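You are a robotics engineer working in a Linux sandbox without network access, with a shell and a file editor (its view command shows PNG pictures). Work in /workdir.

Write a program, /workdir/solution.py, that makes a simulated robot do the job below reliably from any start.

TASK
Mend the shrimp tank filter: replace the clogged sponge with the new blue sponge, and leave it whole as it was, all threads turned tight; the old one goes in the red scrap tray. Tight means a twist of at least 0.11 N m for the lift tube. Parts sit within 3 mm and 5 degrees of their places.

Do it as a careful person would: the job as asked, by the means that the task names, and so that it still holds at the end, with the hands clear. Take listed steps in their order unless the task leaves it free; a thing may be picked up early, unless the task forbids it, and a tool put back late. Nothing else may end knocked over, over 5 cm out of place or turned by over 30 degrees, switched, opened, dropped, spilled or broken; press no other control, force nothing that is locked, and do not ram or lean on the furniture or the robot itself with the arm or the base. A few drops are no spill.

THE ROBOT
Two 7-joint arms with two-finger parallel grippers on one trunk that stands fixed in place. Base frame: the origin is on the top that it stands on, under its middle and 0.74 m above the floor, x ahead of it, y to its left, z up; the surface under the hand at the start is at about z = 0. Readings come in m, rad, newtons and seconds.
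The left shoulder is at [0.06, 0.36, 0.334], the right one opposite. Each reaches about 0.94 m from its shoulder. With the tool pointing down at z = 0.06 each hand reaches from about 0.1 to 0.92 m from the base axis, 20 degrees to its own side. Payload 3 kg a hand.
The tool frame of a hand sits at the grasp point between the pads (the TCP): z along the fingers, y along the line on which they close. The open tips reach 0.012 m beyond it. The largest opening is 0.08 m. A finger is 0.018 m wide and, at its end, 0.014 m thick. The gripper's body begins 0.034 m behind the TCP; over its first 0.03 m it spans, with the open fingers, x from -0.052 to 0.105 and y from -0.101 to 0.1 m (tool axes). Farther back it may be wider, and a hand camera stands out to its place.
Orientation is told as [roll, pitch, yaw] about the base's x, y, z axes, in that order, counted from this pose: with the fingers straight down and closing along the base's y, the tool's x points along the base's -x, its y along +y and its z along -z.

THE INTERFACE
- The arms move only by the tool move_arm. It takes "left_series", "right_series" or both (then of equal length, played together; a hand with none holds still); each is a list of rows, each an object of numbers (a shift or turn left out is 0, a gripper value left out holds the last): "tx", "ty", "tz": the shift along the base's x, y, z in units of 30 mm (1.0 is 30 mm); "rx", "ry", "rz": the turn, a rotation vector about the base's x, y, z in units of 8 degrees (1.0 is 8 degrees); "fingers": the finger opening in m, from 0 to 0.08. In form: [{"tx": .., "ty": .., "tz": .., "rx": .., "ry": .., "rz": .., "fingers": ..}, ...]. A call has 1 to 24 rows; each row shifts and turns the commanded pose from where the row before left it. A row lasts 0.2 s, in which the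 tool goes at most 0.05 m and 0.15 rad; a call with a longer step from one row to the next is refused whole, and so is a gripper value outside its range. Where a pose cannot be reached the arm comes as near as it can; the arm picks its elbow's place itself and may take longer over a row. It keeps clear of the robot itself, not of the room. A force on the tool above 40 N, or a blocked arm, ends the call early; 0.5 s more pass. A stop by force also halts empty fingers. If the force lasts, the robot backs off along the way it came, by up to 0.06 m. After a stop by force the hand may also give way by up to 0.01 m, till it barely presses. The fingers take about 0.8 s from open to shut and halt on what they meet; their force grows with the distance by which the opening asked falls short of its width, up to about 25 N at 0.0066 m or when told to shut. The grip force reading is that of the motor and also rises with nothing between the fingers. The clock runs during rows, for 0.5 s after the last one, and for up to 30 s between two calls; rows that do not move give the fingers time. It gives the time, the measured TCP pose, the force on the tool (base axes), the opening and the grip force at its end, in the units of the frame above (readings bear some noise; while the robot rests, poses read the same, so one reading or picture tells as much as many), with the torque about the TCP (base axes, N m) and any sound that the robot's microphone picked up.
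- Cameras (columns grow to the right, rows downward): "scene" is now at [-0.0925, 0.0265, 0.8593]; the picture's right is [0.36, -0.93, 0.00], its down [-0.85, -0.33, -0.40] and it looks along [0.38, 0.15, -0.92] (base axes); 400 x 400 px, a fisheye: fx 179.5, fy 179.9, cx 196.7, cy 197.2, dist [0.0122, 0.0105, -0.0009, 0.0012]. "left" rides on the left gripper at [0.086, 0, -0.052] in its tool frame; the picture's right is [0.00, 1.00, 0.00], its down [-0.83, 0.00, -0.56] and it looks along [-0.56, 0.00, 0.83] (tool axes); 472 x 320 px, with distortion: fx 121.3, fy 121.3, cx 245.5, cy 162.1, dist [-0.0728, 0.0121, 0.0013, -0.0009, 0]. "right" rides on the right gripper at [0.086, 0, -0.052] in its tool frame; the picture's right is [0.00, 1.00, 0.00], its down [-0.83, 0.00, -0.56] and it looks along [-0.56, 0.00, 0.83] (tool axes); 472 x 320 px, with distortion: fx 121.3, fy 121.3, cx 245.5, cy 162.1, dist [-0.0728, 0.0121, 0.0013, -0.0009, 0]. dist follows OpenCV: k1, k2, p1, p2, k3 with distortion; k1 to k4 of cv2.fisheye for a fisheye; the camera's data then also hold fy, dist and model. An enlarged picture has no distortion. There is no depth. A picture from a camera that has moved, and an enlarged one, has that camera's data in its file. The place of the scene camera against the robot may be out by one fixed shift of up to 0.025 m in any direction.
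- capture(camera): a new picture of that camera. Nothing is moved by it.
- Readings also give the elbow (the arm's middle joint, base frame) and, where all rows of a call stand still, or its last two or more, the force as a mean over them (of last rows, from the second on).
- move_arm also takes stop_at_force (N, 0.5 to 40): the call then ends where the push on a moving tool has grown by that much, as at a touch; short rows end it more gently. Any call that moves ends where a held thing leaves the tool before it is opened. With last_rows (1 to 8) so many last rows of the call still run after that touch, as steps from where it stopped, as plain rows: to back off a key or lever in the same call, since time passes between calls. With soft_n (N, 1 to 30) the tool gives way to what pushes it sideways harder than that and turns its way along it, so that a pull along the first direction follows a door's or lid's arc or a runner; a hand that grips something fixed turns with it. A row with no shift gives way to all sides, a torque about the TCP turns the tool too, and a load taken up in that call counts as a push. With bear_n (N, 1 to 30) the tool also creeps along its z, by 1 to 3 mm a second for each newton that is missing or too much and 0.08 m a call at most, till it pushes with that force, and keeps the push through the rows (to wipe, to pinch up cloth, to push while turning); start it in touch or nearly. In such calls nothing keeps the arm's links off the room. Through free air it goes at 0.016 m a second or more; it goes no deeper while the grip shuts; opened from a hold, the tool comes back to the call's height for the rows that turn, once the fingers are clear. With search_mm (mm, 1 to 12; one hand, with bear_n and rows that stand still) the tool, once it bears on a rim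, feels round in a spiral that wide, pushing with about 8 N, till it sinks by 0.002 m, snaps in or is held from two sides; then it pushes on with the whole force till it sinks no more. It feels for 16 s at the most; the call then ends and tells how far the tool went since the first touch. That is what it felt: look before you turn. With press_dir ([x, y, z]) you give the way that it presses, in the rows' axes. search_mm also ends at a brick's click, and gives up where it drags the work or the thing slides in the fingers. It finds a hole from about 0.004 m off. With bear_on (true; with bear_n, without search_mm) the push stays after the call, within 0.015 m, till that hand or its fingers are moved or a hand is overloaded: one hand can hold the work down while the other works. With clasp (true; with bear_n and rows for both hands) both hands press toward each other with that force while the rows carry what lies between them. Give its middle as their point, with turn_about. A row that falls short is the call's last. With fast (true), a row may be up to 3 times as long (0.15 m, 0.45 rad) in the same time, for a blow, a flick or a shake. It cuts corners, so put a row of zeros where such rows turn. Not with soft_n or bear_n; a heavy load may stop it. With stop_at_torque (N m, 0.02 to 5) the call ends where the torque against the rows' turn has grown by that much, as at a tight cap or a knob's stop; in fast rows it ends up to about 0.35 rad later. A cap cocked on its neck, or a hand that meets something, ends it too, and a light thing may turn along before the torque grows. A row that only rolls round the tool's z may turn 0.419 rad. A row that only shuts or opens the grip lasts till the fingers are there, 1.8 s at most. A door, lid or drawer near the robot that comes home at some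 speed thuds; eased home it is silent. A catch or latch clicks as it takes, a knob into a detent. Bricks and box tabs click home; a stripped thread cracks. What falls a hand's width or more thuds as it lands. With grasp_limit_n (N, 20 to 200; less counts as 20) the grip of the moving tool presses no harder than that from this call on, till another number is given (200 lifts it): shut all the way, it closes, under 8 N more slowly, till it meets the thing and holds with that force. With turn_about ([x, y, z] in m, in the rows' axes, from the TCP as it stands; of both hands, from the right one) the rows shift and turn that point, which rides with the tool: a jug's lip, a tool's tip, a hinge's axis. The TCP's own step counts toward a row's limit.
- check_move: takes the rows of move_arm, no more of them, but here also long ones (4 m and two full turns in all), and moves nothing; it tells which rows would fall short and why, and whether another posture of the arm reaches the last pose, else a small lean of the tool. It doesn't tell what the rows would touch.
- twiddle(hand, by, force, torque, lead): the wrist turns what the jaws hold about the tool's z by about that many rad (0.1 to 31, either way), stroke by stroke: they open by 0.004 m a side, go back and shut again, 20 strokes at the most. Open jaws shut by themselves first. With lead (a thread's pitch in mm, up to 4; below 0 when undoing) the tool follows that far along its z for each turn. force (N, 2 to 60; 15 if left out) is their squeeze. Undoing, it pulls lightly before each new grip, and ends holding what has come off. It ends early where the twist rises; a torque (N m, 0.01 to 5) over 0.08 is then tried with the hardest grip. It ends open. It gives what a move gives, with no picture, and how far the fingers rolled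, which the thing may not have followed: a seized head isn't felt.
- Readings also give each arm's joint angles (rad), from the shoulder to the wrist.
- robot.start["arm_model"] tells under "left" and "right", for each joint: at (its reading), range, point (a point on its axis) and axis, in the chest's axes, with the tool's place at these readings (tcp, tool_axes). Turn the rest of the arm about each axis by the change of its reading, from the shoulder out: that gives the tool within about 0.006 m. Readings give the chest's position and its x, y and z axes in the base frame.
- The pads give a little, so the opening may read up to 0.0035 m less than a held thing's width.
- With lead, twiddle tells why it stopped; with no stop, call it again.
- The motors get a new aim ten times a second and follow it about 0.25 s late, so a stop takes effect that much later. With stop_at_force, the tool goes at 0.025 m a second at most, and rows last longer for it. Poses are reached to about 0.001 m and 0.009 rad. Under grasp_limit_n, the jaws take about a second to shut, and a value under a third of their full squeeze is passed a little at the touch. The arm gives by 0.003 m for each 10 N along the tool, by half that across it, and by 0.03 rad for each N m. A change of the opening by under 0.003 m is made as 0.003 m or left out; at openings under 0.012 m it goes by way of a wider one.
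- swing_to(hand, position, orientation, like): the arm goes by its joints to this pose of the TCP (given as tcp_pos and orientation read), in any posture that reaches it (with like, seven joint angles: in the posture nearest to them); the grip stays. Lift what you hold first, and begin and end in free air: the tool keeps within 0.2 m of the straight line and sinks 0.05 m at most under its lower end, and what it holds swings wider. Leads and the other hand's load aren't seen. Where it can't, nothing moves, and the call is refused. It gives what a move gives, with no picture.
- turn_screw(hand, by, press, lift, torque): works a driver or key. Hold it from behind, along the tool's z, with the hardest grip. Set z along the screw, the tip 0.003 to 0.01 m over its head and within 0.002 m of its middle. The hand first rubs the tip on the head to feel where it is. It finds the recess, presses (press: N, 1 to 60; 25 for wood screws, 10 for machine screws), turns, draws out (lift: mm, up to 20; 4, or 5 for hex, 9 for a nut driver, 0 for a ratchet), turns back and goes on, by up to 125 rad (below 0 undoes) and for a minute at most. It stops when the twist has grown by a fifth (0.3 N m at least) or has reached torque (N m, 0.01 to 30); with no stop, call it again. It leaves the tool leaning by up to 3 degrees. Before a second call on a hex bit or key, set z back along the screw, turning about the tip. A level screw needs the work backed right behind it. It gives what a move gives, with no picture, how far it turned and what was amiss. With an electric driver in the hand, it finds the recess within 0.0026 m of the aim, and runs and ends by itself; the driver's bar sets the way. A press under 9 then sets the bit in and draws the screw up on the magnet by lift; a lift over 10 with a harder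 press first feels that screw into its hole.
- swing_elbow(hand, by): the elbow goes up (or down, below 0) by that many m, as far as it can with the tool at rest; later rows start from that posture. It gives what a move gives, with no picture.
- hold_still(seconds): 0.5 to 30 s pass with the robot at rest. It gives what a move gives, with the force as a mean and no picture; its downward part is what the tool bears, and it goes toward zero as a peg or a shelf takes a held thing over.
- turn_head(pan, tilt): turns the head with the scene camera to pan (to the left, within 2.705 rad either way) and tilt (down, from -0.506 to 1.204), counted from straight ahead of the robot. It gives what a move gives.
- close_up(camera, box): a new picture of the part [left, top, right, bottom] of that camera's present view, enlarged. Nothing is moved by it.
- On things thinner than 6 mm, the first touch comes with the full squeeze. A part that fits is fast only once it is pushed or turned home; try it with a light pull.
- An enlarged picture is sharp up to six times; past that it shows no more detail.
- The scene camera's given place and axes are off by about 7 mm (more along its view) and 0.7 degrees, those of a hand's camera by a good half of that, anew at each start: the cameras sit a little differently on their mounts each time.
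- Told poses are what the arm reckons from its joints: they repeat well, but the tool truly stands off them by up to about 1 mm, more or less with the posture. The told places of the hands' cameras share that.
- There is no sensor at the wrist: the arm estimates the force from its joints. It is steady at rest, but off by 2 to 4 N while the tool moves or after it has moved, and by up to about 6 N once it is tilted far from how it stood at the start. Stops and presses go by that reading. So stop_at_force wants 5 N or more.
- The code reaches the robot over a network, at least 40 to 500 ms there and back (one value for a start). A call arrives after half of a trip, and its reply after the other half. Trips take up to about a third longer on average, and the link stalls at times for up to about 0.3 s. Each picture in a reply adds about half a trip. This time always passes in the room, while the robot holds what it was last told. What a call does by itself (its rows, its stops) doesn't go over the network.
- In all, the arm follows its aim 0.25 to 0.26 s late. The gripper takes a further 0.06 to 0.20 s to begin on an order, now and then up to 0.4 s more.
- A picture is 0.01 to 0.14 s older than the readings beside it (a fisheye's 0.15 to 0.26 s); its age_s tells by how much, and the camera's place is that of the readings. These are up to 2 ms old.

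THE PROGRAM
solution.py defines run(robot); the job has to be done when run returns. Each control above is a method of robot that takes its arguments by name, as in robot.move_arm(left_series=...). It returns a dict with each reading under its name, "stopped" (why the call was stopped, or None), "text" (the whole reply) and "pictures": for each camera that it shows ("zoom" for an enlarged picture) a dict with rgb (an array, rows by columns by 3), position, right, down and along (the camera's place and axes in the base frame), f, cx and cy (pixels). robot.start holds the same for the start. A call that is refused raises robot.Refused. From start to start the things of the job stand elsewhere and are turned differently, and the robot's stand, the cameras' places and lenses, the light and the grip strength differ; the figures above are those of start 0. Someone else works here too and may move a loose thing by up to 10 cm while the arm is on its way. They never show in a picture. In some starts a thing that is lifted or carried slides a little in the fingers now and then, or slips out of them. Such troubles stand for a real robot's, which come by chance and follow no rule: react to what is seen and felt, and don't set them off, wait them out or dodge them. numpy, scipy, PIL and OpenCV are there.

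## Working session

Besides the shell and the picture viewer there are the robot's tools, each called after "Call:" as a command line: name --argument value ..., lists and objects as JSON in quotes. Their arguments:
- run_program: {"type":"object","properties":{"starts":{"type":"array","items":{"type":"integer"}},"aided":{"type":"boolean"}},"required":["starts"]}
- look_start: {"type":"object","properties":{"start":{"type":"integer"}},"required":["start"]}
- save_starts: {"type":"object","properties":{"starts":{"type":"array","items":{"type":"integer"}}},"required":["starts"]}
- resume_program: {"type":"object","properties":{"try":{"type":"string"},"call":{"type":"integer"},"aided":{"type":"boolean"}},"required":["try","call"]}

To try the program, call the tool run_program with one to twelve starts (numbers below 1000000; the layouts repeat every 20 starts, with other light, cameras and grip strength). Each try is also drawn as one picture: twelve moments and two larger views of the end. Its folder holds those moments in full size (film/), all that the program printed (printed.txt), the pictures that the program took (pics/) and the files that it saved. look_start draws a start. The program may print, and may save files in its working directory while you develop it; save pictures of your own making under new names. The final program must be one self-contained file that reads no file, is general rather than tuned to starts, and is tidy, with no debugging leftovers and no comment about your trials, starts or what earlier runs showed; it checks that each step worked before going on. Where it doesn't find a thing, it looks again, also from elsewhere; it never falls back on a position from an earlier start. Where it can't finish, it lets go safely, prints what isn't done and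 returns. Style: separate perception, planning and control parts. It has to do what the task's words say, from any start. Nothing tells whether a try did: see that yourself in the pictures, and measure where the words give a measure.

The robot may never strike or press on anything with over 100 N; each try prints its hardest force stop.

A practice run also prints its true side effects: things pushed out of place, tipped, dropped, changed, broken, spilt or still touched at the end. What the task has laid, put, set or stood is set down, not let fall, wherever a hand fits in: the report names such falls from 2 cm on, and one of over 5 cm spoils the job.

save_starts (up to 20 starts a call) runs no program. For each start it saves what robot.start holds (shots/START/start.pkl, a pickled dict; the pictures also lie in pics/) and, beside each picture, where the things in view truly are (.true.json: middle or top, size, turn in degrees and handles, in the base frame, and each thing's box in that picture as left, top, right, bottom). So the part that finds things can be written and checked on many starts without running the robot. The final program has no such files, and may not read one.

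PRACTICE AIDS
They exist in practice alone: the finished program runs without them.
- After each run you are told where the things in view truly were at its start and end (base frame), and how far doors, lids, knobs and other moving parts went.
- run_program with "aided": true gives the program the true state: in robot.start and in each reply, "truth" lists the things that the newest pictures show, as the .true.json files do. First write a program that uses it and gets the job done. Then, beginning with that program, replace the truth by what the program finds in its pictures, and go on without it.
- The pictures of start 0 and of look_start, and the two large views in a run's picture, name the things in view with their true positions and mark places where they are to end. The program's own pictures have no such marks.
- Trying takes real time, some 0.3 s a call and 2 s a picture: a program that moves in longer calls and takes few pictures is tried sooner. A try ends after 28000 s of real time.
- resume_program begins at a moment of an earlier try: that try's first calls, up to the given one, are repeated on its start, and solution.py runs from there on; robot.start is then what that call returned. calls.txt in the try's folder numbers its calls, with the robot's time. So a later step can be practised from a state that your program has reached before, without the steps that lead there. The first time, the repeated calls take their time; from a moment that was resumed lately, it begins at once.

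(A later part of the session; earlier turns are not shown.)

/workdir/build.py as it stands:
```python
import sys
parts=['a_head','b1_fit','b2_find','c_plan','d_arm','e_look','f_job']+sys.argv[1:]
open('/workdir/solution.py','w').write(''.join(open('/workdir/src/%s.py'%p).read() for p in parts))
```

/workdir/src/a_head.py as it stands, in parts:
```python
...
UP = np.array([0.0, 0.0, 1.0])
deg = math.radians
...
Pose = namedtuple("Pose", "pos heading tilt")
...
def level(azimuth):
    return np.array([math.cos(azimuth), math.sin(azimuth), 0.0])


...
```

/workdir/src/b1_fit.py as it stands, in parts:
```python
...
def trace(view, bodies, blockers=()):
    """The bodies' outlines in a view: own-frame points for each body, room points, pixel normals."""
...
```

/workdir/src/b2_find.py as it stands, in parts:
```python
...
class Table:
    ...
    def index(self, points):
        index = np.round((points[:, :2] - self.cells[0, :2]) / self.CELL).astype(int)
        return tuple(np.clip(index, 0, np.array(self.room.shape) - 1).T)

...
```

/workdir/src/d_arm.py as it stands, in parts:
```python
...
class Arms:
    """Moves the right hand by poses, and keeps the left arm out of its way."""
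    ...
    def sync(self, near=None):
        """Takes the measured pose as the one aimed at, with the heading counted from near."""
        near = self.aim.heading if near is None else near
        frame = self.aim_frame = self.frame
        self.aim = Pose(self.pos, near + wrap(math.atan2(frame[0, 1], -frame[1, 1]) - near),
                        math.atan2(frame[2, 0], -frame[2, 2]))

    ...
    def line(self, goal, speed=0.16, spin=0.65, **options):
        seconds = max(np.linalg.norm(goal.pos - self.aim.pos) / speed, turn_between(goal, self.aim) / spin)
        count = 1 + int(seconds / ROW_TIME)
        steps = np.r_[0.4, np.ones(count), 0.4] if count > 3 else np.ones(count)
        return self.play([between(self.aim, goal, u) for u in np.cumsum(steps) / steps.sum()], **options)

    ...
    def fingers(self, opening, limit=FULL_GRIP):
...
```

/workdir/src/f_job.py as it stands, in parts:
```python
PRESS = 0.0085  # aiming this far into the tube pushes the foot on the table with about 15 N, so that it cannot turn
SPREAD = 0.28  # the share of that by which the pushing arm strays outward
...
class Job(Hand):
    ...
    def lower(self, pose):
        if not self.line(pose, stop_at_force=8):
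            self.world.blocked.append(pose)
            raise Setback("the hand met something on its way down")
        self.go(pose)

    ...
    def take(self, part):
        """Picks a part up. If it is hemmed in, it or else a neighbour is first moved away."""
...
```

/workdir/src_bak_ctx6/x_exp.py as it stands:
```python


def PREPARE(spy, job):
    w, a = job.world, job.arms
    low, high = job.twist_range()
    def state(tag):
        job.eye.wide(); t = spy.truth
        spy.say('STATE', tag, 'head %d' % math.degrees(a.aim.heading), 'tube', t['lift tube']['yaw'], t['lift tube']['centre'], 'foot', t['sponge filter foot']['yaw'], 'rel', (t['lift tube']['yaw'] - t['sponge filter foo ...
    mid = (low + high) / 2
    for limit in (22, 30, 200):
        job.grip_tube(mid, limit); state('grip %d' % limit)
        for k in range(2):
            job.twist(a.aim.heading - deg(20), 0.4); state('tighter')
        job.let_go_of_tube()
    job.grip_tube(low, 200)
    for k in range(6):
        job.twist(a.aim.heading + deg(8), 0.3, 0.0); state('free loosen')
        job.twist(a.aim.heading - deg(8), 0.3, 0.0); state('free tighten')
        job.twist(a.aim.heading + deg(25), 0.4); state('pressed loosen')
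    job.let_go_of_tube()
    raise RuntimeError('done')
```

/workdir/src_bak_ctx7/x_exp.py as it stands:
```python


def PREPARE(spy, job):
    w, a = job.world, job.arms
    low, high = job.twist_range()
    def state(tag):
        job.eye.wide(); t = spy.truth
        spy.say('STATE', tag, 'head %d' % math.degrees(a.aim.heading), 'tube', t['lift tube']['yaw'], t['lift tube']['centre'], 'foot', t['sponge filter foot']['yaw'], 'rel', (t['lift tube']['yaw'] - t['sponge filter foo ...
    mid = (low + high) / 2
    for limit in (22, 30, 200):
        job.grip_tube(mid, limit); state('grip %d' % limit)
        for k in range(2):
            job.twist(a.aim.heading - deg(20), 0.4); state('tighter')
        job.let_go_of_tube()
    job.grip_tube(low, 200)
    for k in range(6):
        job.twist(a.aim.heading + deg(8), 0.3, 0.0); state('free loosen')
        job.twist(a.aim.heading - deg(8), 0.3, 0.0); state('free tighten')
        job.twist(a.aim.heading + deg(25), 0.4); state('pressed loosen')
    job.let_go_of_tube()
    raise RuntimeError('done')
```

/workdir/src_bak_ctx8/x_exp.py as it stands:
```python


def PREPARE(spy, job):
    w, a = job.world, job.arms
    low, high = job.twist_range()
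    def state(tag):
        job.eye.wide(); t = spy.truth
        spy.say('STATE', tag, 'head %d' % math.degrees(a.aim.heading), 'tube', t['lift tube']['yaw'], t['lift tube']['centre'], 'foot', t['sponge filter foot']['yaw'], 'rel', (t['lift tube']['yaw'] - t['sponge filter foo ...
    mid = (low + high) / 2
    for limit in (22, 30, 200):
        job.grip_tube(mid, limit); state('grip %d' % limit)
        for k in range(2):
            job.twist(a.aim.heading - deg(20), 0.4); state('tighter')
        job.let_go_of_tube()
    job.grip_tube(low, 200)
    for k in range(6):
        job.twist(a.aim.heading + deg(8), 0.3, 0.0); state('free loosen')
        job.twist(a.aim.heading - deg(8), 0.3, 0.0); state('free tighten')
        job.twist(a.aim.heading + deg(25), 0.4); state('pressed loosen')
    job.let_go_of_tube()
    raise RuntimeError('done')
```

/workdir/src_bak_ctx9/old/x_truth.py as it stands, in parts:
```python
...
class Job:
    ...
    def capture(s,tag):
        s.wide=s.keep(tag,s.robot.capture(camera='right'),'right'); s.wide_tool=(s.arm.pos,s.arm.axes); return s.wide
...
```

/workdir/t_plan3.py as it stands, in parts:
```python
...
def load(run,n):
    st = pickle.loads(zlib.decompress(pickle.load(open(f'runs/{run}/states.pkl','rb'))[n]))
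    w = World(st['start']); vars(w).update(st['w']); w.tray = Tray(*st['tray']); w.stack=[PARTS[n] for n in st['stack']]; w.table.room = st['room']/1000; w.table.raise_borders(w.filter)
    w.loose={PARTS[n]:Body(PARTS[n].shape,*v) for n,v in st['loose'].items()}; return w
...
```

View /workdir/runs/041_start96/film.png

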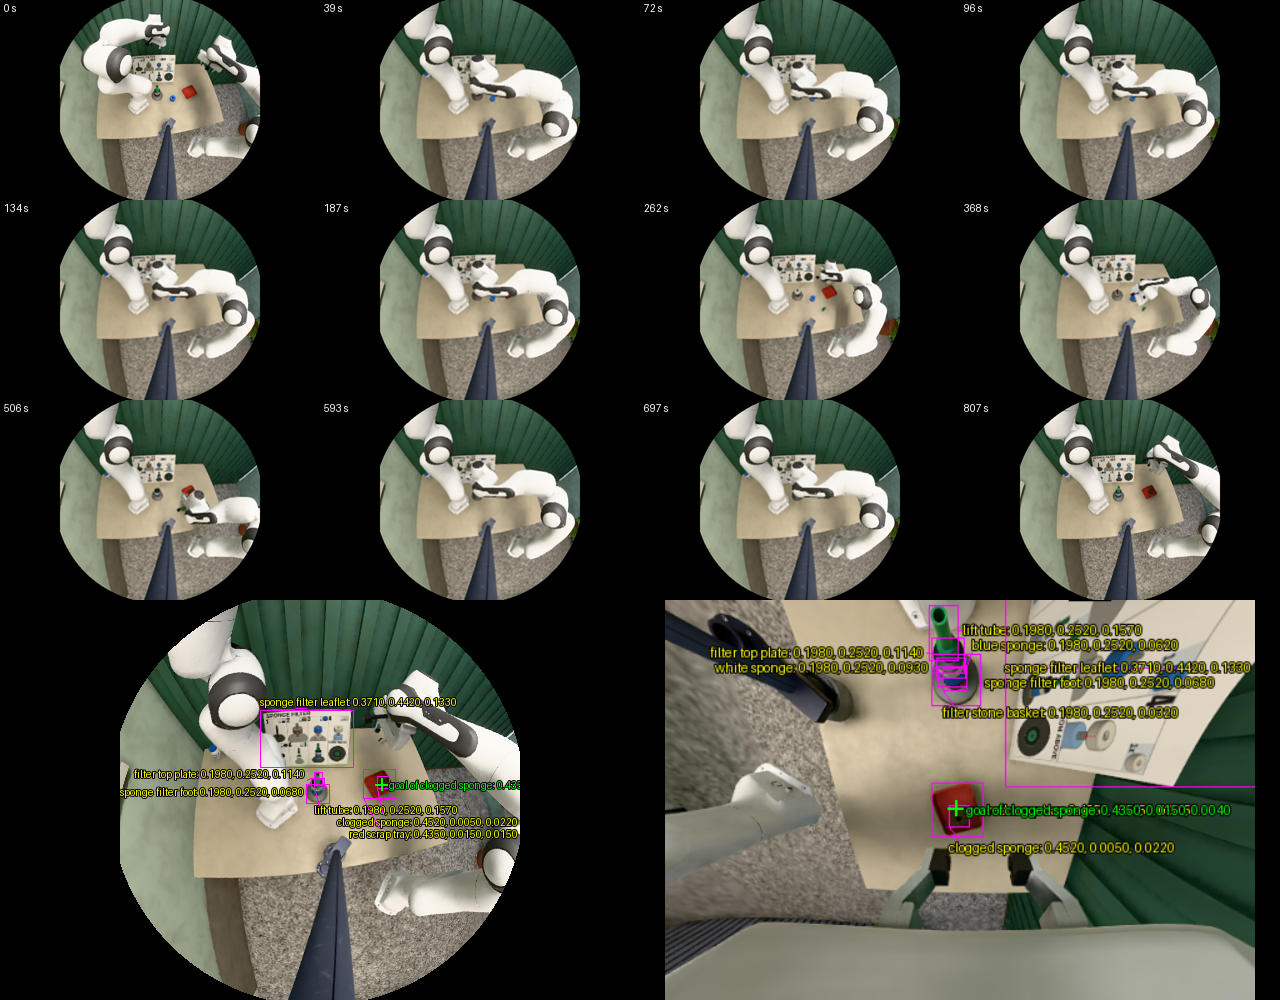

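```bash
cd /workdir && cat src/x_exp.py && ls runs/041_start82/pics | head -8 && ls runs/041_start82/pics | wc -l && python3 - <<'E'
import glob,cv2,numpy as np,os
tiles=[]
for s in (80,81,82,83,84,85,86,87,88,96):
    f=sorted(glob.glob(f'runs/041_start{s}/pics/*.png'))[-2:]
    ims=[cv2.resize(cv2.imread(x),(330,224),interpolation=cv2.INTER_AREA) for x in f]
    t=np.hstack(ims); cv2.putText(t,str(s),(5,22),0,0.8,(0,255,255),2); tiles.append(t)
cv2.imwrite('ends_041.png',np.vstack([np.hstack(tiles[i:i+2]) for i in range(0,10,2)]))
E
```

```text
def PREPARE(spy, job):
    w, a = job.world, job.arms
    out = []
    def sweep(tag, start):
        row = []
        for asked in np.arange(0.0500, 0.0531, 0.0003):
            a.fingers(start); o0 = a.opening
            r = spy.move_arm(right_series=[{"fingers": float(asked)}]); a.reading = r
            row.append('%.1f>%.1f/%.0f%s' % (1000 * asked, 1000 * a.opening, a.squeeze, '*' if r['stopped'] else ''))
            if r['stopped']: a.reading = spy.hold_still(seconds=0.8); a.sync()
        spy.say('EXP', tag, start, ' '.join(row))
    sweep('air', 0.0666); sweep('air', 0.08)
    body = w.body_of(WHITE)
    job.close_in(WHITE, upright_options(w, usual_hold(WHITE), body.pos), 0.08)
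    for s in (0.0666, 0.0666, 0.08, 0.060, 0.056): sweep('on', s)
    raise RuntimeError('end')
000_left.json
000_left.png
000_right.json
000_right.png
000_scene.json
000_scene.png
006_right.json
006_right.png
270
```

View /workdir/ends_041.png

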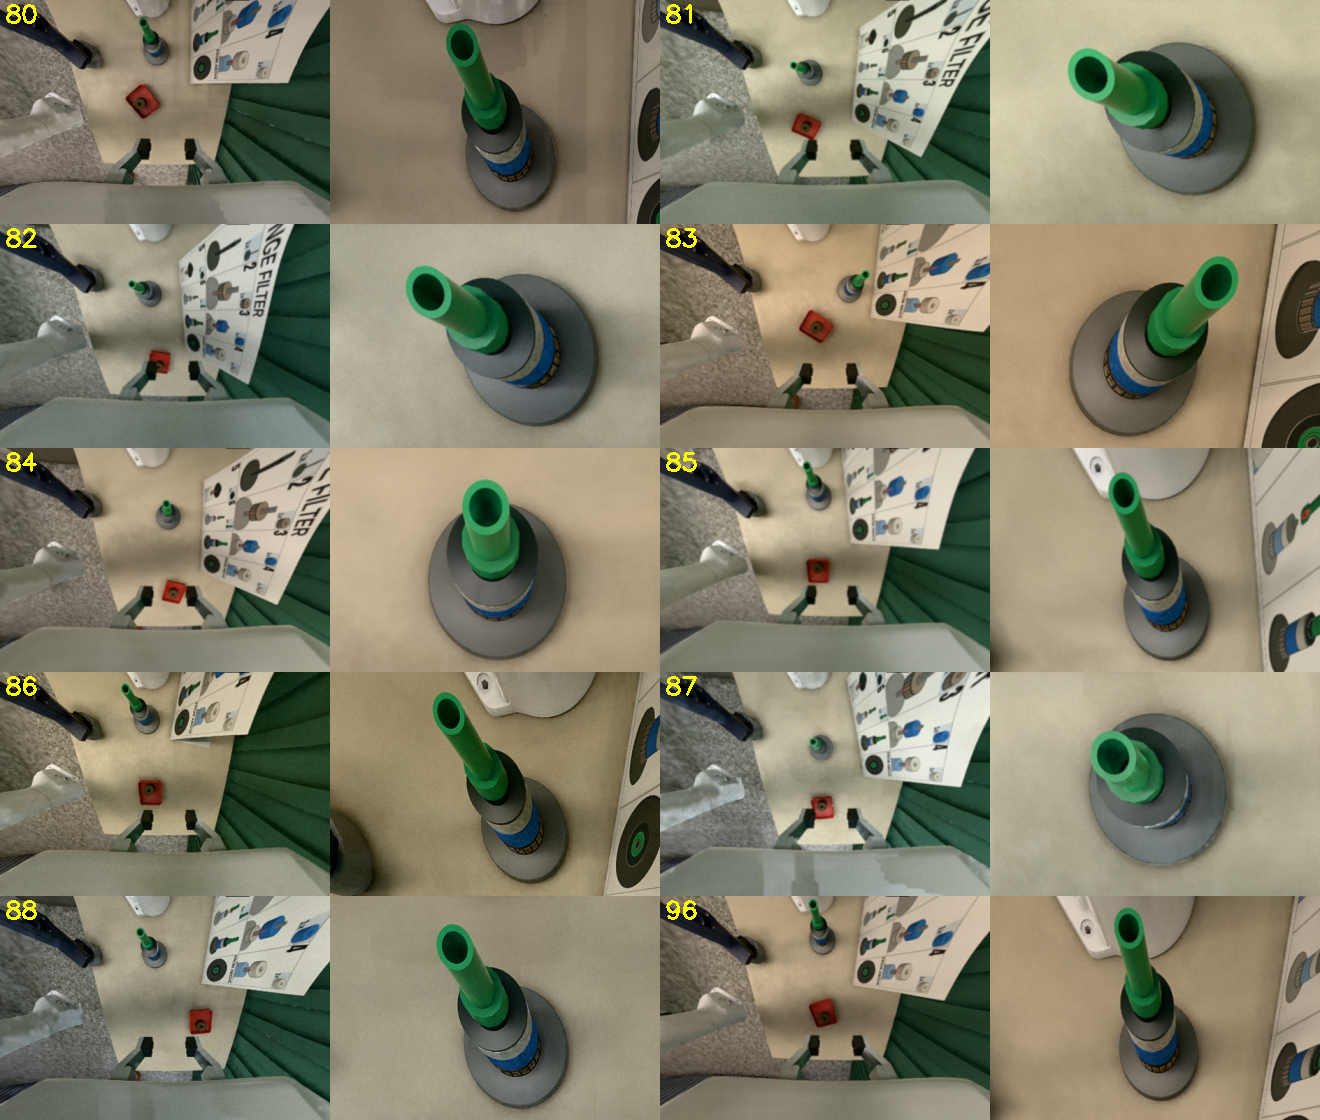

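```bash
cd /workdir && cat > t_wides.py <<'E'
import glob,cv2,numpy as np,os,sys
run=sys.argv[1]; rows=[]
for s in sys.argv[2:]:
    f=[x for x in sorted(glob.glob(f'runs/{run}_start{s}/pics/*_right.png')) if int(os.path.basename(x)[:3])>100]
    ims=[]
    for x in f:
        t=cv2.resize(cv2.imread(x)[10:260,70:420],(210,150),interpolation=cv2.INTER_AREA); cv2.putText(t,s+':'+os.path.basename(x)[:3],(3,146),0,0.5,(0,255,255),1); ims.append(t)
    while len(ims)%7: ims.append(np.zeros_like(ims[0]))
    rows+=[np.hstack(ims[i:i+7]) for i in range(0,len(ims),7)]
cv2.imwrite('wides.png',np.vstack(rows))
E
python3 t_wides.py 041 80 81 85
```

```text
(no output)
```

View /workdir/wides.png

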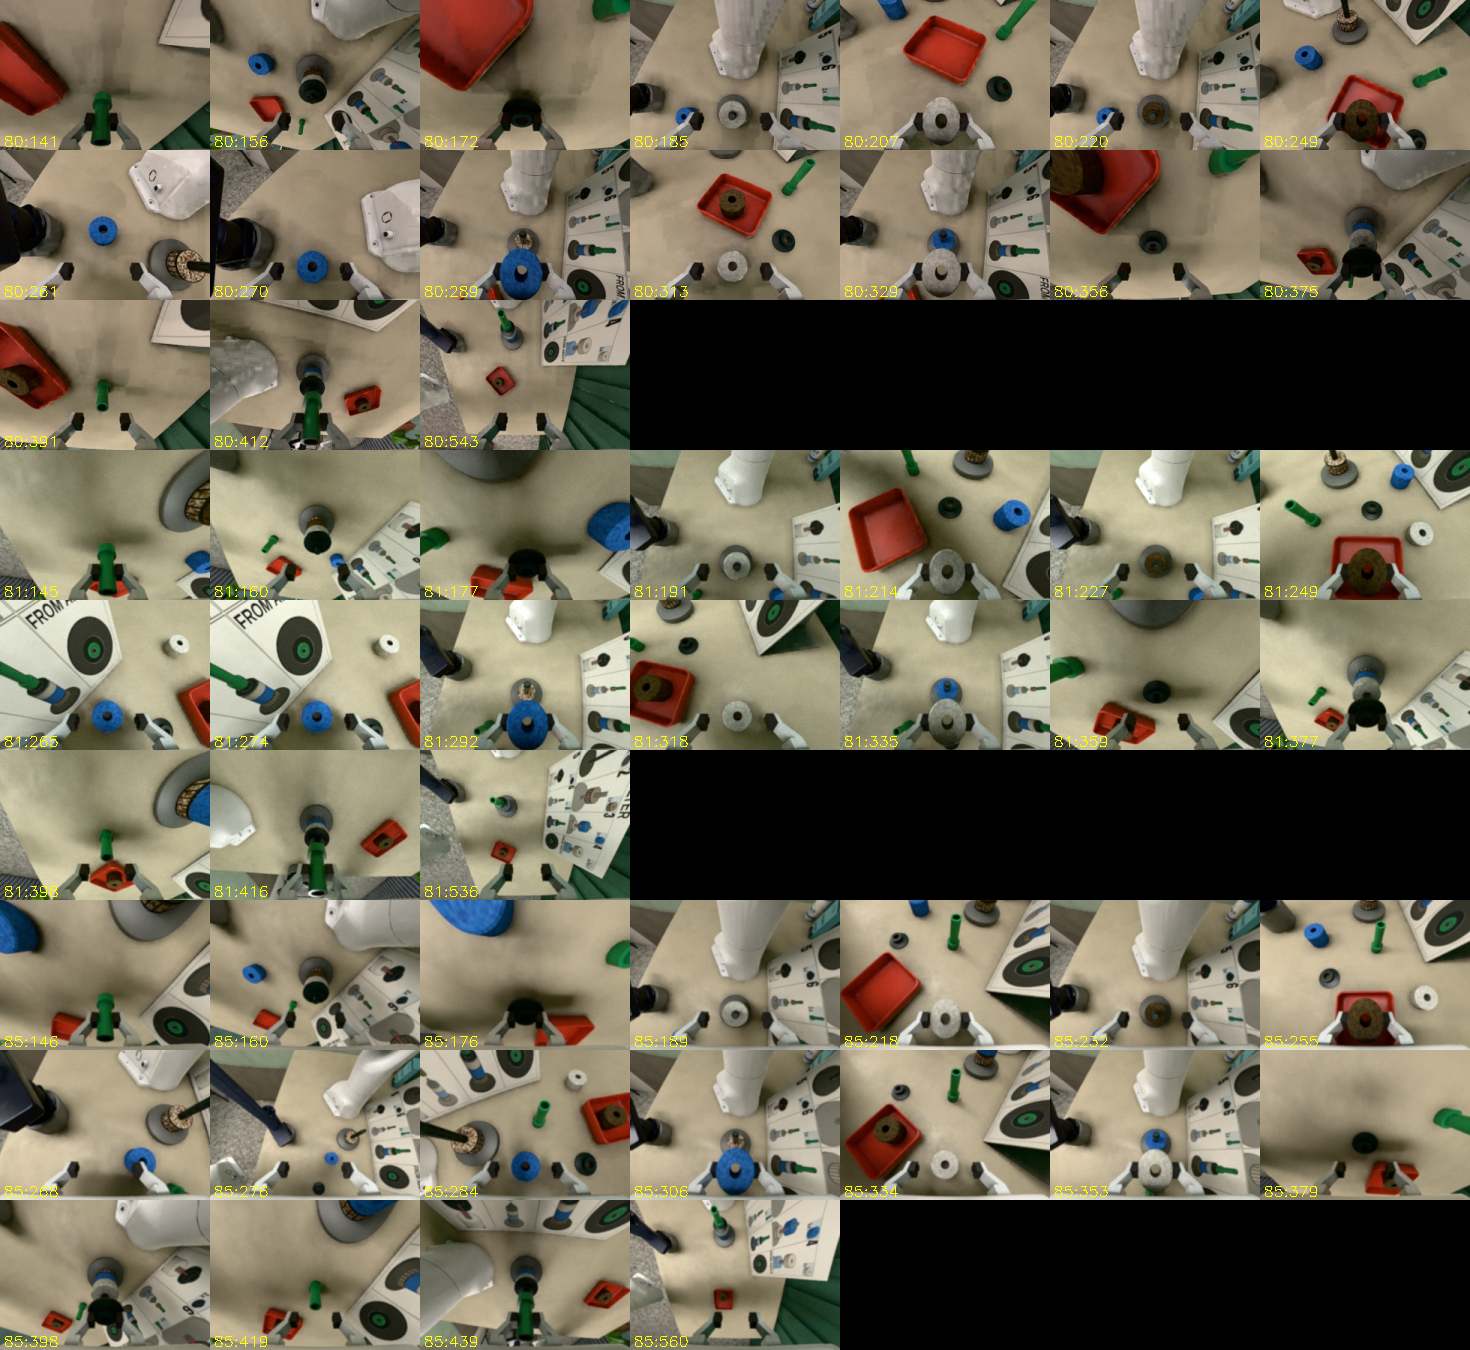

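```bash
cd /workdir && python3 - <<'E'
import json,cv2,numpy as np
def ground(n,px,z):
    c=json.load(open(f'runs/041_start81/pics/{n}_right.json'))
    K=np.array([[c['f'],0,c['cx']],[0,c.get('fy',c['f']),c['cy']],[0,0,1]])
    x,y=cv2.undistortPoints(np.array([[px]],float),K,np.array(c['dist']))[0,0]
    d=np.array(c['right'])*x+np.array(c['down'])*y+np.array(c['along']); p=np.array(c['position'])
    return np.round(p+d*(z-p[2])/d[2],3)
f=lambda x,y:(70+x*350/210,10+y*250/150)
print('white 214 (set down)',ground(214,f(946-840,568-450),0.05))
print('white 249',ground(249,f(1420-1260,532-450),0.026))
print('white 265',ground(265,f(179,643-600),0.026))
print('white 318',ground(318,f(737-630,716-600),0.026))
print('blue 249',ground(249,f(1404-1260,470-450),0.036))
print('blue 265',ground(265,f(107,716-600),0.036))
E
python3 t_wides.py 041 82 83 84
```

```text
white 214 (set down) [0.501 0.016 0.05 ]
white 249 [0.501 0.014 0.026]
white 265 [ 0.586 -0.038  0.026]
white 318 [ 0.589 -0.039  0.026]
blue 249 [0.431 0.167 0.036]
blue 265 [0.431 0.163 0.036]
```

View /workdir/wides.png

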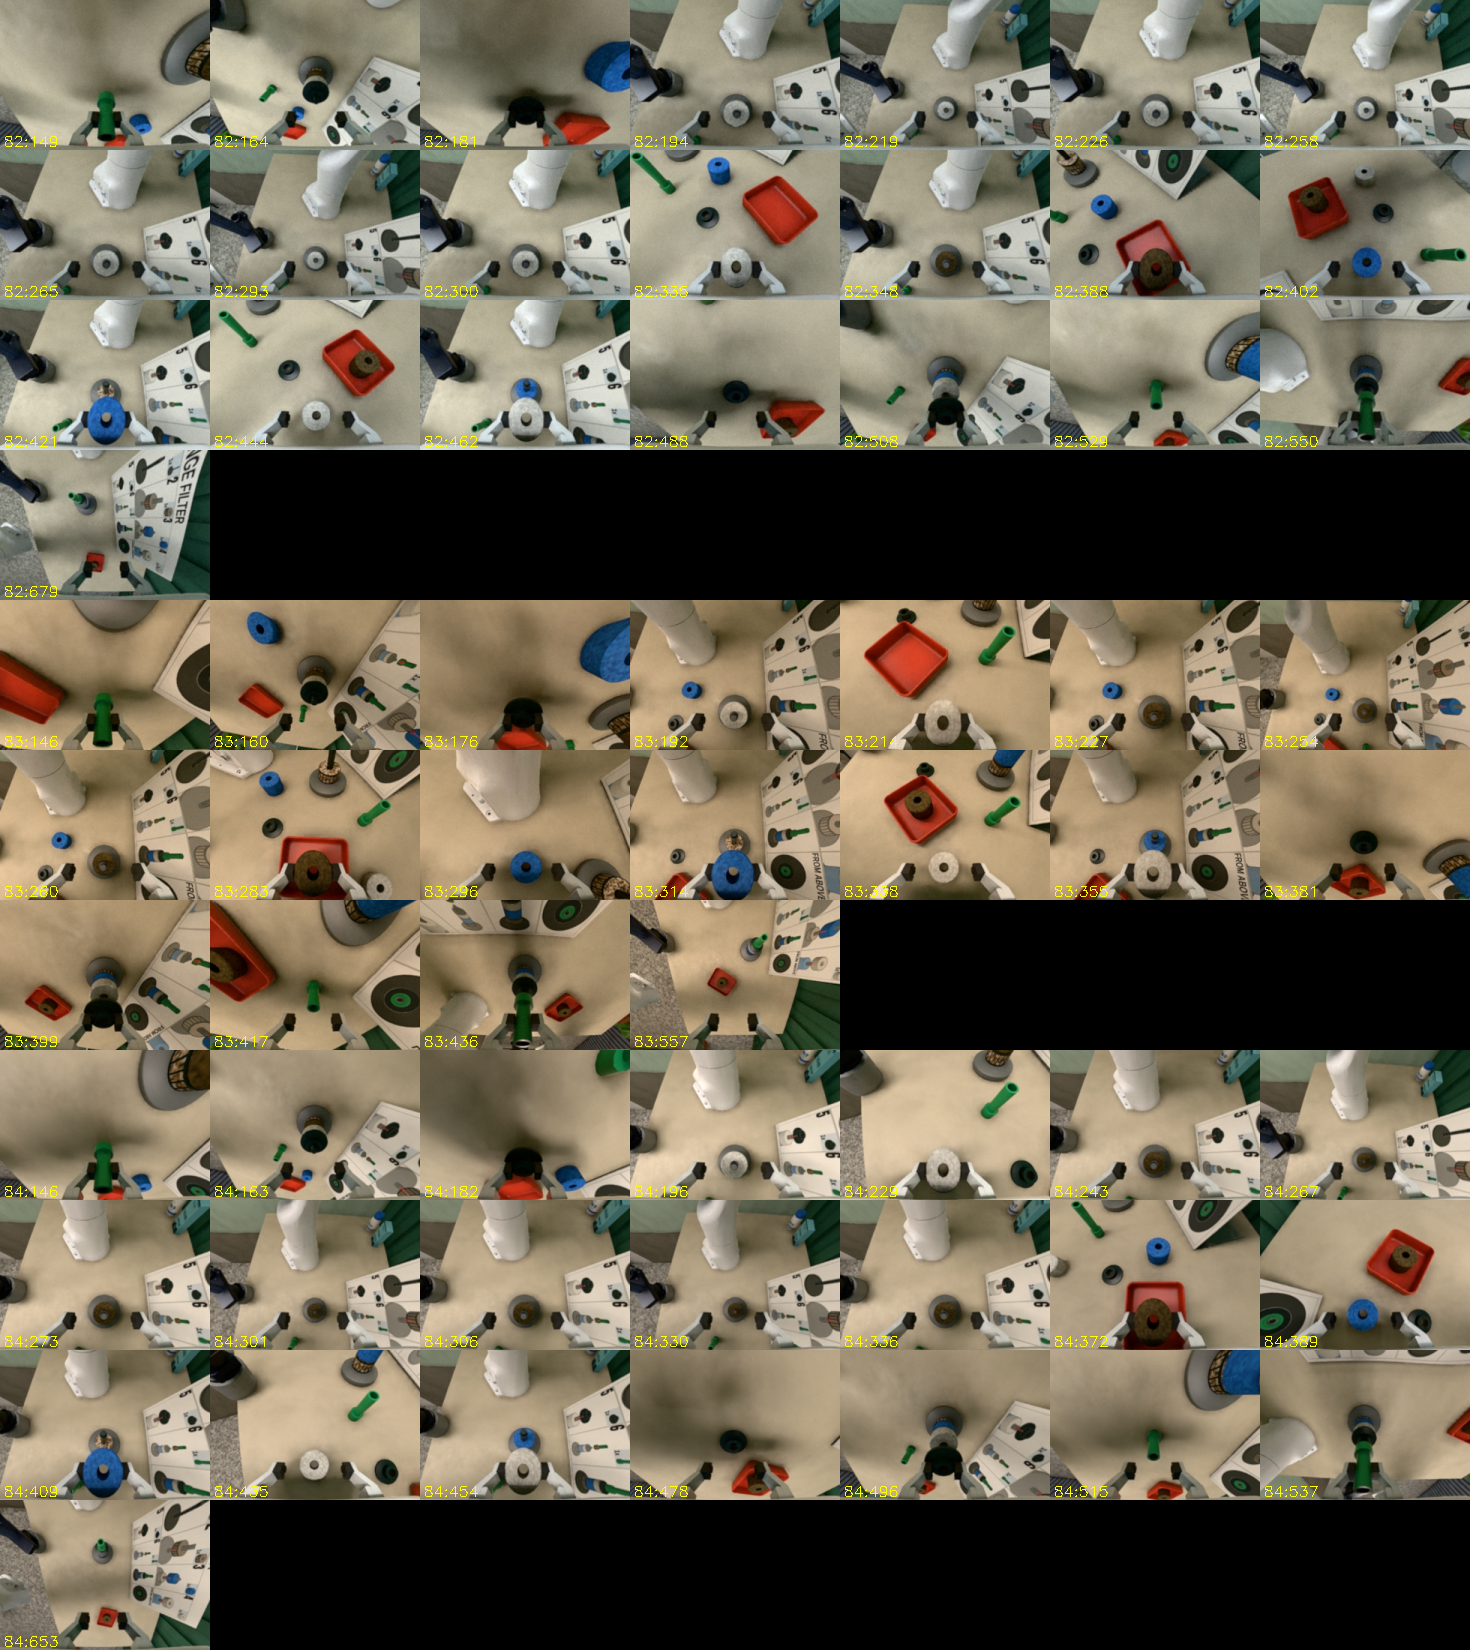

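```bash
cd /workdir
cat > src/x_check.py <<'E'


def run(robot):
    a = Arms(robot)
    def truth():
        t = {x['name']: x for x in robot.capture(camera='right')['truth']}
        return t['sponge filter foot'], t['lift tube']
    foot, tube = truth()
    c = np.array(foot['centre']) * [1, 1, 0]
    bearing = math.atan2(c[1] + 0.36, c[0] - 0.06)
    h = bearing + deg(140)
    a.fingers(0.05, 40)
    a.line(Pose(c + UP * 0.26, h, 0.0)); a.sync(); a.line(Pose(c + UP * 0.26, h, 0.0))
    a.line(Pose(c + UP * 0.17, h, 0.0), stop_at_force=8); a.sync(); a.line(Pose(c + UP * 0.17, h, 0.0))
    a.fingers(0.0, 60)
    def report(tag):
        r = robot.hold_still(seconds=0.5); f, t = truth()
        print(tag, 'hand %.0f foot %.0f tube-foot %.0f Fz %.1f Tz %.2f' % (math.degrees(a.aim.heading - h), f['yaw'], (t['yaw'] - f['yaw'] + 180) % 360 - 180, r['right_force'][2], r['right_wrist_torque'][2]))
    report('grip')
    base = a.aim
    for k in range(1, 4):
        a.line(base._replace(heading=h - deg(5 * k)), spin=0.2); report('free')
    pos = base.pos - PRESS * (UP + SPREAD * level(bearing))
    a.line(Pose(pos, h - deg(15), 0.0), speed=0.02); report('press')
    for k in range(4, 7):
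        a.line(Pose(pos, h - deg(5 * k), 0.0), spin=0.2); report('press')
E
python3 build.py x_check && for s in 81 84 96; do tail -1 runs/041_start$s/calls.txt; done
```

```text
492 562.5 s close_up
601 764.8 s close_up
683 806.6 s close_up
```

Call:
resume_program --try "041_start96" --call 681 --aided true

```text
start 96: the program ran to its end; ended at 839 s after 30 calls; force stops 0; side effects: filter tube is still touched; picture: runs/042_start96/film.png
truly, at the start (base frame, m): sponge filter foot middle [0.196, 0.266, 0.068], turned -75.0 degrees; filter stone basket middle [0.196, 0.266, 0.032], turned -75.0 degrees; blue sponge middle [0.258, 0.12, 0.018], turned 140.0 degrees; white sponge middle [0.196, 0.266, 0.093], turned -75.0 degrees; filter top plate middle [0.196, 0.266, 0.114], turned -75.0 degrees; lift tube middle [0.196, 0.266, 0.157], turned -75.0 degrees; clogged sponge middle [0.196, 0.266, 0.062], turned -75.0 degrees; filter scrap top [0.435, 0.015, 0.004], turned -28.0 degrees; sponge filter leaflet middle [0.371, 0.442, 0.133], turned -50.0 degrees; red scrap tray middle [0.435, 0.015, 0.015], turned -28.0 degrees
truly, at the end (base frame, m): sponge filter foot middle [0.198, 0.252, 0.068], turned -95.0 degrees; filter stone basket middle [0.198, 0.252, 0.032], turned -95.0 degrees; blue sponge middle [0.198, 0.252, 0.062], turned 117.0 degrees; white sponge middle [0.198, 0.252, 0.092], turned 94.0 degrees; filter top plate middle [0.198, 0.252, 0.113], turned -83.0 degrees; lift tube middle [0.199, 0.252, 0.156], turned -49.0 degrees; clogged sponge middle [0.452, 0.005, 0.022], turned -82.0 degrees; filter scrap top [0.435, 0.015, 0.004], turned -28.0 degrees; sponge filter leaflet middle [0.371, 0.442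, 0.133], turned -50.0 degrees; red scrap tray middle [0.435, 0.015, 0.015], turned -28.0 degrees
grip hand 0 foot -80 tube-foot 46 Fz -1.5 Tz 0.02
free hand -5 foot -85 tube-foot 46 Fz -2.2 Tz 0.17
free hand -10 foot -90 tube-foot 46 Fz -2.5 Tz -0.16
free hand -15 foot -95 tube-foot 47 Fz -1.9 Tz -0.04
press hand -15 foot -95 tube-foot 47 Fz 11.9 Tz 0.03
press hand -20 foot -95 tube-foot 46 Fz 8.6 Tz 0.21
press hand -25 foot -95 tube-foot 46 Fz 9.7 Tz 0.01
press hand -30 foot -95 tube-foot 46 Fz 11.0 Tz 0.21
```

```bash
cd /workdir && python3 - <<'E'
s=open('src/x_check.py').read()
i=s.index("    h = bearing + deg(140)")
s=s[:i]+'''    h = bearing + deg(230)
    a.fingers(0.05, 40)
    a.line(Pose(c + UP * 0.26, h, 0.0)); a.sync(); a.line(Pose(c + UP * 0.26, h, 0.0))
    a.line(Pose(c + UP * 0.17, h, 0.0), stop_at_force=8); a.sync(); a.line(Pose(c + UP * 0.17, h, 0.0))
    a.fingers(0.0, 200)
    def report(tag):
        r = a.reading; f, t = truth()
        print(tag, 'hand %.0f foot %.0f tube-foot %.0f z %.4f Fz %.1f Tz %.2f grip %.0f' % (math.degrees(a.aim.heading - h), f['yaw'], (t['yaw'] - f['yaw'] + 180) % 360 - 180, a.pos[2], r['right_force'][2], r['right_wrist_torque'][2], a.squeeze), [l for l in r['text'].splitlines() if 'sound' in l.lower() or 'crack' in l][:1] or '')
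    report('grip')
    base = a.aim
    for k in range(1, 3):
        a.line(base._replace(heading=h - deg(8 * k)), spin=0.4); report('free')
    for n, press in ((0, PRESS), (1, 1.6 * PRESS)):
        pos = base.pos - press * (UP + SPREAD * level(bearing))
        a.line(a.aim._replace(pos=pos), speed=0.02); report('press')
        for k in range(4):
            a.line(Pose(pos, a.aim.heading - deg(12), 0.0), spin=0.5); report('turn')
'''
open('src/x_check.py','w').write(s)
E
python3 build.py x_check
```

```text
(no output)
```

Call:
resume_program --try "041_start84" --call 599 --aided true

```text
start 84: the program ran to its end; ended at 799 s after 32 calls; force stops 0; side effects: filter tube is still touched; picture: runs/043_start84/film.png
truly, at the start (base frame, m): sponge filter foot middle [0.293, 0.216, 0.068], turned -38.0 degrees; filter stone basket middle [0.293, 0.216, 0.032], turned -38.0 degrees; blue sponge middle [0.533, 0.074, 0.018], turned -41.0 degrees; white sponge middle [0.293, 0.216, 0.093], turned -38.0 degrees; filter top plate middle [0.293, 0.216, 0.114], turned -38.0 degrees; lift tube middle [0.293, 0.216, 0.157], turned -38.0 degrees; clogged sponge middle [0.293, 0.216, 0.062], turned -38.0 degrees; filter scrap top [0.6, -0.061, 0.004], turned -61.0 degrees; sponge filter leaflet middle [0.52, 0.353, 0.133], turned -42.0 degrees; red scrap tray middle [0.6, -0.061, 0.015], turned -61.0 degrees
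truly, at the end (base frame, m): sponge filter foot middle [0.294, 0.209, 0.068], turned -58.0 degrees; filter stone basket middle [0.293, 0.208, 0.032], turned -58.0 degrees; blue sponge middle [0.294, 0.209, 0.062], turned 111.0 degrees; white sponge middle [0.294, 0.208, 0.092], turned -47.0 degrees; filter top plate middle [0.294, 0.208, 0.113], turned -15.0 degrees; lift tube middle [0.294, 0.209, 0.156], turned -52.0 degrees; clogged sponge middle [0.598, -0.061, 0.022], turned -50.0 degrees; filter scrap top [0.601, -0.062, 0.004], turned -61.0 degrees; sponge filter leaflet middle [0.52, 0.353, 0.133], turned -42.0 degrees; red scrap tray middle [0.601, -0.062, 0.015], turned -61.0 degrees
grip hand 0 foot -41 tube-foot 7 z 0.1693 Fz 1.9 Tz 0.02 grip 27 
free hand -8 foot -49 tube-foot 7 z 0.1695 Fz -0.8 Tz -0.08 grip 27 
free hand -16 foot -56 tube-foot 6 z 0.1698 Fz -0.9 Tz -0.04 grip 27 
press hand -16 foot -56 tube-foot 6 z 0.1691 Fz 13.4 Tz -0.10 grip 27 
turn hand -28 foot -57 tube-foot 7 z 0.1686 Fz 11.5 Tz 0.31 grip 27 
turn hand -40 foot -57 tube-foot 6 z 0.1681 Fz 12.8 Tz 0.21 grip 27 
turn hand -52 foot -58 tube-foot 7 z 0.1678 Fz 9.1 Tz 0.39 grip 27 
turn hand -64 foot -58 tube-foot 7 z 0.1669 Fz 10.0 Tz 0.28 grip 27 
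press hand -64 foot -58 tube-foot 7 z 0.1668 Fz 16.4 Tz 0.19 grip 27 
turn hand -76 foot -58 tube-foot 7 z 0.1660 Fz 17.7 Tz 0.42 grip 27 
turn hand -88 foot -58 tube-foot 7 z 0.1646 Fz 16.9 Tz 0.27 grip 27 
turn hand -100 foot -58 tube-foot 6 z 0.1641 Fz 14.3 Tz 0.32 grip 27 
turn hand -112 foot -58 tube-foot 6 z 0.1634 Fz 14.3 Tz 0.13 grip 27
```

Call:
resume_program --try "041_start81" --call 490 --aided true

```text
start 81: the program ran to its end; ended at 593 s after 33 calls; force stops 0; side effects: filter tube is still touched; picture: runs/044_start81/film.png
truly, at the start (base frame, m): sponge filter foot middle [0.251, 0.137, 0.068], turned -27.0 degrees; filter stone basket middle [0.251, 0.137, 0.032], turned -27.0 degrees; blue sponge middle [0.431, 0.164, 0.018], turned 122.0 degrees; filter top plate middle [0.251, 0.137, 0.114], turned -27.0 degrees; lift tube middle [0.251, 0.137, 0.157], turned -27.0 degrees; clogged sponge middle [0.251, 0.137, 0.062], turned -27.0 degrees; filter scrap top [0.411, -0.089, 0.004], turned -163.0 degrees; sponge filter leaflet middle [0.489, 0.331, 0.133], turned -47.0 degrees; red scrap tray middle [0.411, -0.089, 0.015], turned -163.0 degrees
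truly, at the end (base frame, m): sponge filter foot middle [0.247, 0.131, 0.068], turned -58.0 degrees; filter stone basket middle [0.247, 0.131, 0.032], turned -57.0 degrees; blue sponge middle [0.247, 0.131, 0.062], turned -128.0 degrees; white sponge middle [0.247, 0.132, 0.092], turned -15.0 degrees; filter top plate middle [0.247, 0.132, 0.113], turned -67.0 degrees; lift tube middle [0.247, 0.131, 0.156], turned -69.0 degrees; clogged sponge middle [0.408, -0.086, 0.022], turned -61.0 degrees; filter scrap top [0.411, -0.089, 0.004], turned -163.0 degrees; sponge filter leaflet middle [0.489, 0.331, 0.133], turned -47.0 degrees; red scrap tray middle [0.411, -0.089, 0.015], turned -163.0 degrees
grip hand 0 foot -25 tube-foot -11 z 0.1694 Fz -2.4 Tz 0.17 grip 31 
free hand -8 foot -33 tube-foot -11 z 0.1699 Fz -1.5 Tz 0.04 grip 31 
free hand -16 foot -41 tube-foot -11 z 0.1701 Fz -3.3 Tz 0.24 grip 31 
press hand -16 foot -41 tube-foot -11 z 0.1686 Fz 12.2 Tz -0.08 grip 31 
turn hand -28 foot -42 tube-foot -11 z 0.1682 Fz 9.2 Tz 0.48 grip 32 
turn hand -40 foot -49 tube-foot -11 z 0.1680 Fz 10.0 Tz 0.44 grip 31 
turn hand -52 foot -50 tube-foot -11 z 0.1678 Fz 9.7 Tz 0.42 grip 31 
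turn hand -64 foot -55 tube-foot -12 z 0.1675 Fz 9.8 Tz 0.57 grip 32 
press hand -64 foot -55 tube-foot -12 z 0.1675 Fz 20.7 Tz 0.48 grip 31 
turn hand -76 foot -55 tube-foot -12 z 0.1666 Fz 18.7 Tz 0.45 grip 31 
turn hand -88 foot -56 tube-foot -11 z 0.1660 Fz 13.7 Tz 0.59 grip 30 
turn hand -100 foot -56 tube-foot -11 z 0.1652 Fz 14.5 Tz 0.34 grip 30 
turn hand -112 foot -58 tube-foot -11 z 0.1649 Fz 14.1 Tz 0.44 grip 31
```

```bash
cd /workdir && python3 build.py
cat > t_take.py <<'E'
import glob,re,sys
for f in sorted(glob.glob('runs/*/trace.txt')):
    run=f.split('/')[1]
    if not (int(sys.argv[1])<=int(run[:3])<=int(sys.argv[2])): continue
    blocks=re.split(r'\n(?=\s*\d+\s+[\d.]+ ==)',open(f).read())
    out=[]
    for b in blocks:
        h=b.split('\n')[0]
        if '== take' in h and 'JAW' in b and 'sponge' in h and 'DROP' not in b:
            jaws=re.findall(r"JAW \[\{'fingers': ([\d.]+)\}\] ([\d.]+) ([\d.]+)",b)
            holds=re.findall(r'check_hold .*?d\[\s*([-\d.]+)\s+([-\d.]+)\s+([-\d.]+)\s*\] tilt ([-\d.]+) op ([\d.]+) f([\d.]+)',b)
            bad=re.findall(r'!! Setback\(.(.*).\)',b)
            out.append('%s %s | %s | %s'%(h.split()[4][:2],','.join('%.1f/%.0f'%(1000*float(o),float(s)) for _,o,s in jaws[-1:]),' '.join('%.0f@%.1f/%.1f'%(float(x[2]),1000*float(x[4]),float(x[5])) for x in holds[:2]),bad[0][-22:] if bad else 'ok'))
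    if out: print(run[:3],run[9:],' ;; '.join(out))
E
python3 t_take.py 27 38 | cut -c1-330
```

```text
027 55 wh 44.1/3 | -10@49.6/1.2 -11@49.5/1.3 | ok ;; cl 44.2/5 | -7@50.0/1.3 -13@45.5/3.1 | ok ;; cl 44.9/3 | -3@44.9/3.2 -3@44.9/3.5 | ok ;; bl 44.1/2 | -2@45.0/1.3 -2@45.0/1.6 | ok ;; wh 46.2/2 | -1@46.2/1.7 -2@46.2/2.1 | ok
027 57 wh 46.3/2 | -0@49.8/0.7 -0@49.7/1.2 | ok ;; cl 46.6/4 | -7@51.0/1.1 -18@46.1/0.2 | ok ;; cl 47.4/4 | -5@47.0/2.5 -4@46.9/2.5 | ok ;; bl 47.0/3 | -1@46.6/1.9 -1@46.6/1.2 | ok ;; wh 47.3/3 | 0@46.8/2.0 -0@46.6/1.4 | ok
027 58 wh 46.6/2 | -2@50.8/1.0 -2@46.4/2.0 | ok ;; cl 46.1/3 | -6@50.8/1.3 -7@45.9/2.5 | ok ;; bl 46.7/2 | -1@46.6/2.1 -1@46.6/1.5 | ok ;; bl 47.3/4 | -0@46.6/1.8 0@46.6/1.7 | ok ;; wh 46.7/2 | -2@46.6/1.9 -2@46.6/1.5 | ok
027 59 wh 39.8/8 | -9@50.2/1.6 -11@46.3/1.8 | ok ;; cl 46.0/4 | 0@50.7/2.1 -7@50.7/1.4 | ok ;; bl 47.1/3 | -1@46.5/1.4 -0@46.5/2.0 | ok ;; wh 46.8/2 | 0@46.5/1.7 0@46.5/1.7 | ok ;; wh 46.8/3 | -1@46.5/2.2 -2@46.5/2.2 | ok
027 60 wh 41.0/2 | -1@51.3/0.4 -12@46.4/1.2 | ok ;; cl 46.0/3 | -0@50.9/0.6 -1@50.9/1.5 | ok ;; bl 46.7/2 | -0@46.4/1.4 -0@46.4/1.5 | ok ;; wh 46.7/2 | 1@46.4/0.9 0@46.4/0.9 | ok
027 61 wh 44.3/4 | -1@51.1/0.3 -1@46.4/0.0 | ok ;; wh 43.6/2 | 1@51.1/2.2 -1@50.8/0.4 | ok ;; cl 44.3/4 | -4@50.8/1.1 -10@45.4/3.2 | ok ;; bl 46.8/3 | -0@46.4/1.7 -0@46.4/1.7 | ok
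027 62 wh 45.2/3 | -2@50.0/0.8 |  slipped from the hand ;; wh 46.1/6 | 0@51.8/4.2 -2@51.7/3.4 | ok ;; cl 44.6/3 | -12@49.9/1.5 -14@49.9/1.2 | ok ;; bl 46.4/2 | -1@46.3/1.4 -1@46.3/1.9 | ok ;; wh 46.1/2 | -0@46.1/1.5 -0@46.1/2.0 | ok
027 63 wh 38.9/8 | -1@51.0/1.3 -1@51.0/0.8 | ok ;; cl 44.6/4 | -7@51.0/0.9 -9@44.3/3.2 | ok ;; cl 44.0/5 | -3@46.7/2.6 -3@46.7/2.6 | ok ;; bl 46.7/2 | -0@46.2/1.3 -0@46.2/0.9 | ok ;; wh 46.2/2 | 0@46.2/0.9 0@46.2/1.8 | ok
028 50 cl 50.3/2 | -3@51.1/2.4 -3@40.7/9.1 | ok
030 47 wh 51.2/1 | -0@51.4/2.1 -1@51.0/0.6 | ok ;; cl 51.2/2 | -4@50.9/0.6 -5@46.0/3.5 | ok
032 64 wh 51.2/2 | -2@51.0/0.4 -2@45.4/1.6 | ok ;; cl 51.0/2 | -6@51.0/1.9 -6@45.9/3.3 | ok
032 65 wh 51.4/1 | -2@50.9/0.8 -2@45.6/2.0 | ok ;; cl 51.1/1 | -4@51.1/0.9 -4@46.3/2.9 | ok
032 66 wh 51.2/2 | -1@51.0/1.1 -1@45.6/1.2 | ok ;; cl 51.0/2 | -7@50.8/0.7 -7@46.6/2.7 | ok
032 67 wh 50.8/1 | -3@50.8/1.4 -6@50.8/1.4 | ok ;; cl 49.5/38 | -21@49.9/3.2 -23@49.7/1.6 | ok
032 68 wh 50.2/2 | -2@49.9/1.0 -11@46.4/1.1 | ok ;; cl 50.6/1 | -0@50.6/1.8 |  slipped from the hand ;; cl 50.6/2 | 0@50.9/2.3 -3@50.6/1.8 | ok ;; wh  | -21@46.1/6.8 -35@46.4/0.1 | ok
032 69 wh 51.2/2 | -2@50.8/0.6 -10@46.4/0.7 | ok ;; cl 50.8/2 | 0@50.8/2.3 -4@50.4/1.1 | ok ;; cl  |  | ok
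032 70 wh 50.8/1 | -3@50.8/1.1 -5@44.2/1.4 | ok ;; cl 50.2/2 | -2@50.2/1.3 -2@45.0/3.4 | ok
032 71 wh 50.7/2 | -2@50.3/1.7 -7@43.3/0.8 | ok ;; cl 50.3/1 | -3@50.3/1.4 -10@41.3/0.9 | ok
037 72 wh 49.6/4 | -10@49.6/4.6 -17@48.6/1.5 | ok ;; wh 49.9/32 | -3@50.6/0.6 -10@45.8/2.0 | ok ;; cl 49.6/6 | -9@50.9/1.0 -10@45.8/3.2 | ok ;; bl  | -1@46.4/1.8 -1@46.4/1.8 | ok ;; wh  | 0@45.1/2.7 0@45.1/2.7 | ok
037 73 wh 51.5/2 | -3@50.8/1.0 -3@45.4/2.1 | ok ;; cl 51.5/2 | -7@50.8/1.3 -14@49.7/8.1 |  slipped from the hand ;; cl 51.8/2 | -8@50.4/1.9 -9@46.4/3.0 | ok
037 74 wh 51.2/2 | -4@50.7/0.5 -4@50.7/0.4 | ok ;; cl 51.2/3 | -0@50.7/1.2 -1@50.7/1.2 | ok
037 75 wh 51.0/2 | -2@50.7/0.7 -2@45.3/2.0 | ok ;; cl 49.2/25 | 0@51.3/3.2 -3@50.7/1.6 | ok
037 76 wh 49.6/21 | -0@50.4/1.1 -3@50.4/1.4 | ok ;; cl 51.4/2 | -4@50.6/1.7 -10@46.2/0.3 | ok ;; cl 50.4/0 |  |  slipped from the hand ;; cl 50.4/0 |  |  slipped from the hand ;; cl 50.4/0 |  |  slipped from the hand ;; cl 50.4/0 |  |  slipped from the hand ;; cl 50.4/0 |  |  slipped from the hand ;; cl 50.4/0 |  |  slipped from
037 77 wh 49.2/18 |  | p at the opening asked ;; wh 50.0/20 |  | p at the opening asked ;; wh 49.8/20 |  | p at the opening asked ;; wh 49.6/18 | -4@50.8/0.0 -3@50.8/0.4 | ok ;; cl 50.2/5 | -12@49.6/3.3 -15@49.0/2.4 | ok ;; cl  | 6@44.4/3.5 6@44.4/3.1 | ok
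037 78 wh 50.2/3 | -6@49.8/0.6 -7@44.2/1.8 | ok ;; cl 50.2/4 | -12@49.8/1.9 -14@49.5/1.9 | ok
037 79 wh 50.4/10 | -8@49.6/0.7 -11@44.8/2.2 | ok ;; cl 50.1/10 | -0@51.2/1.4 -1@51.2/1.0 | ok ;; bl  | -0@44.5/2.2 -0@44.5/1.9 | ok
```

```bash
cd /workdir && python3 build.py z_dev
```

```text
(no output)
```

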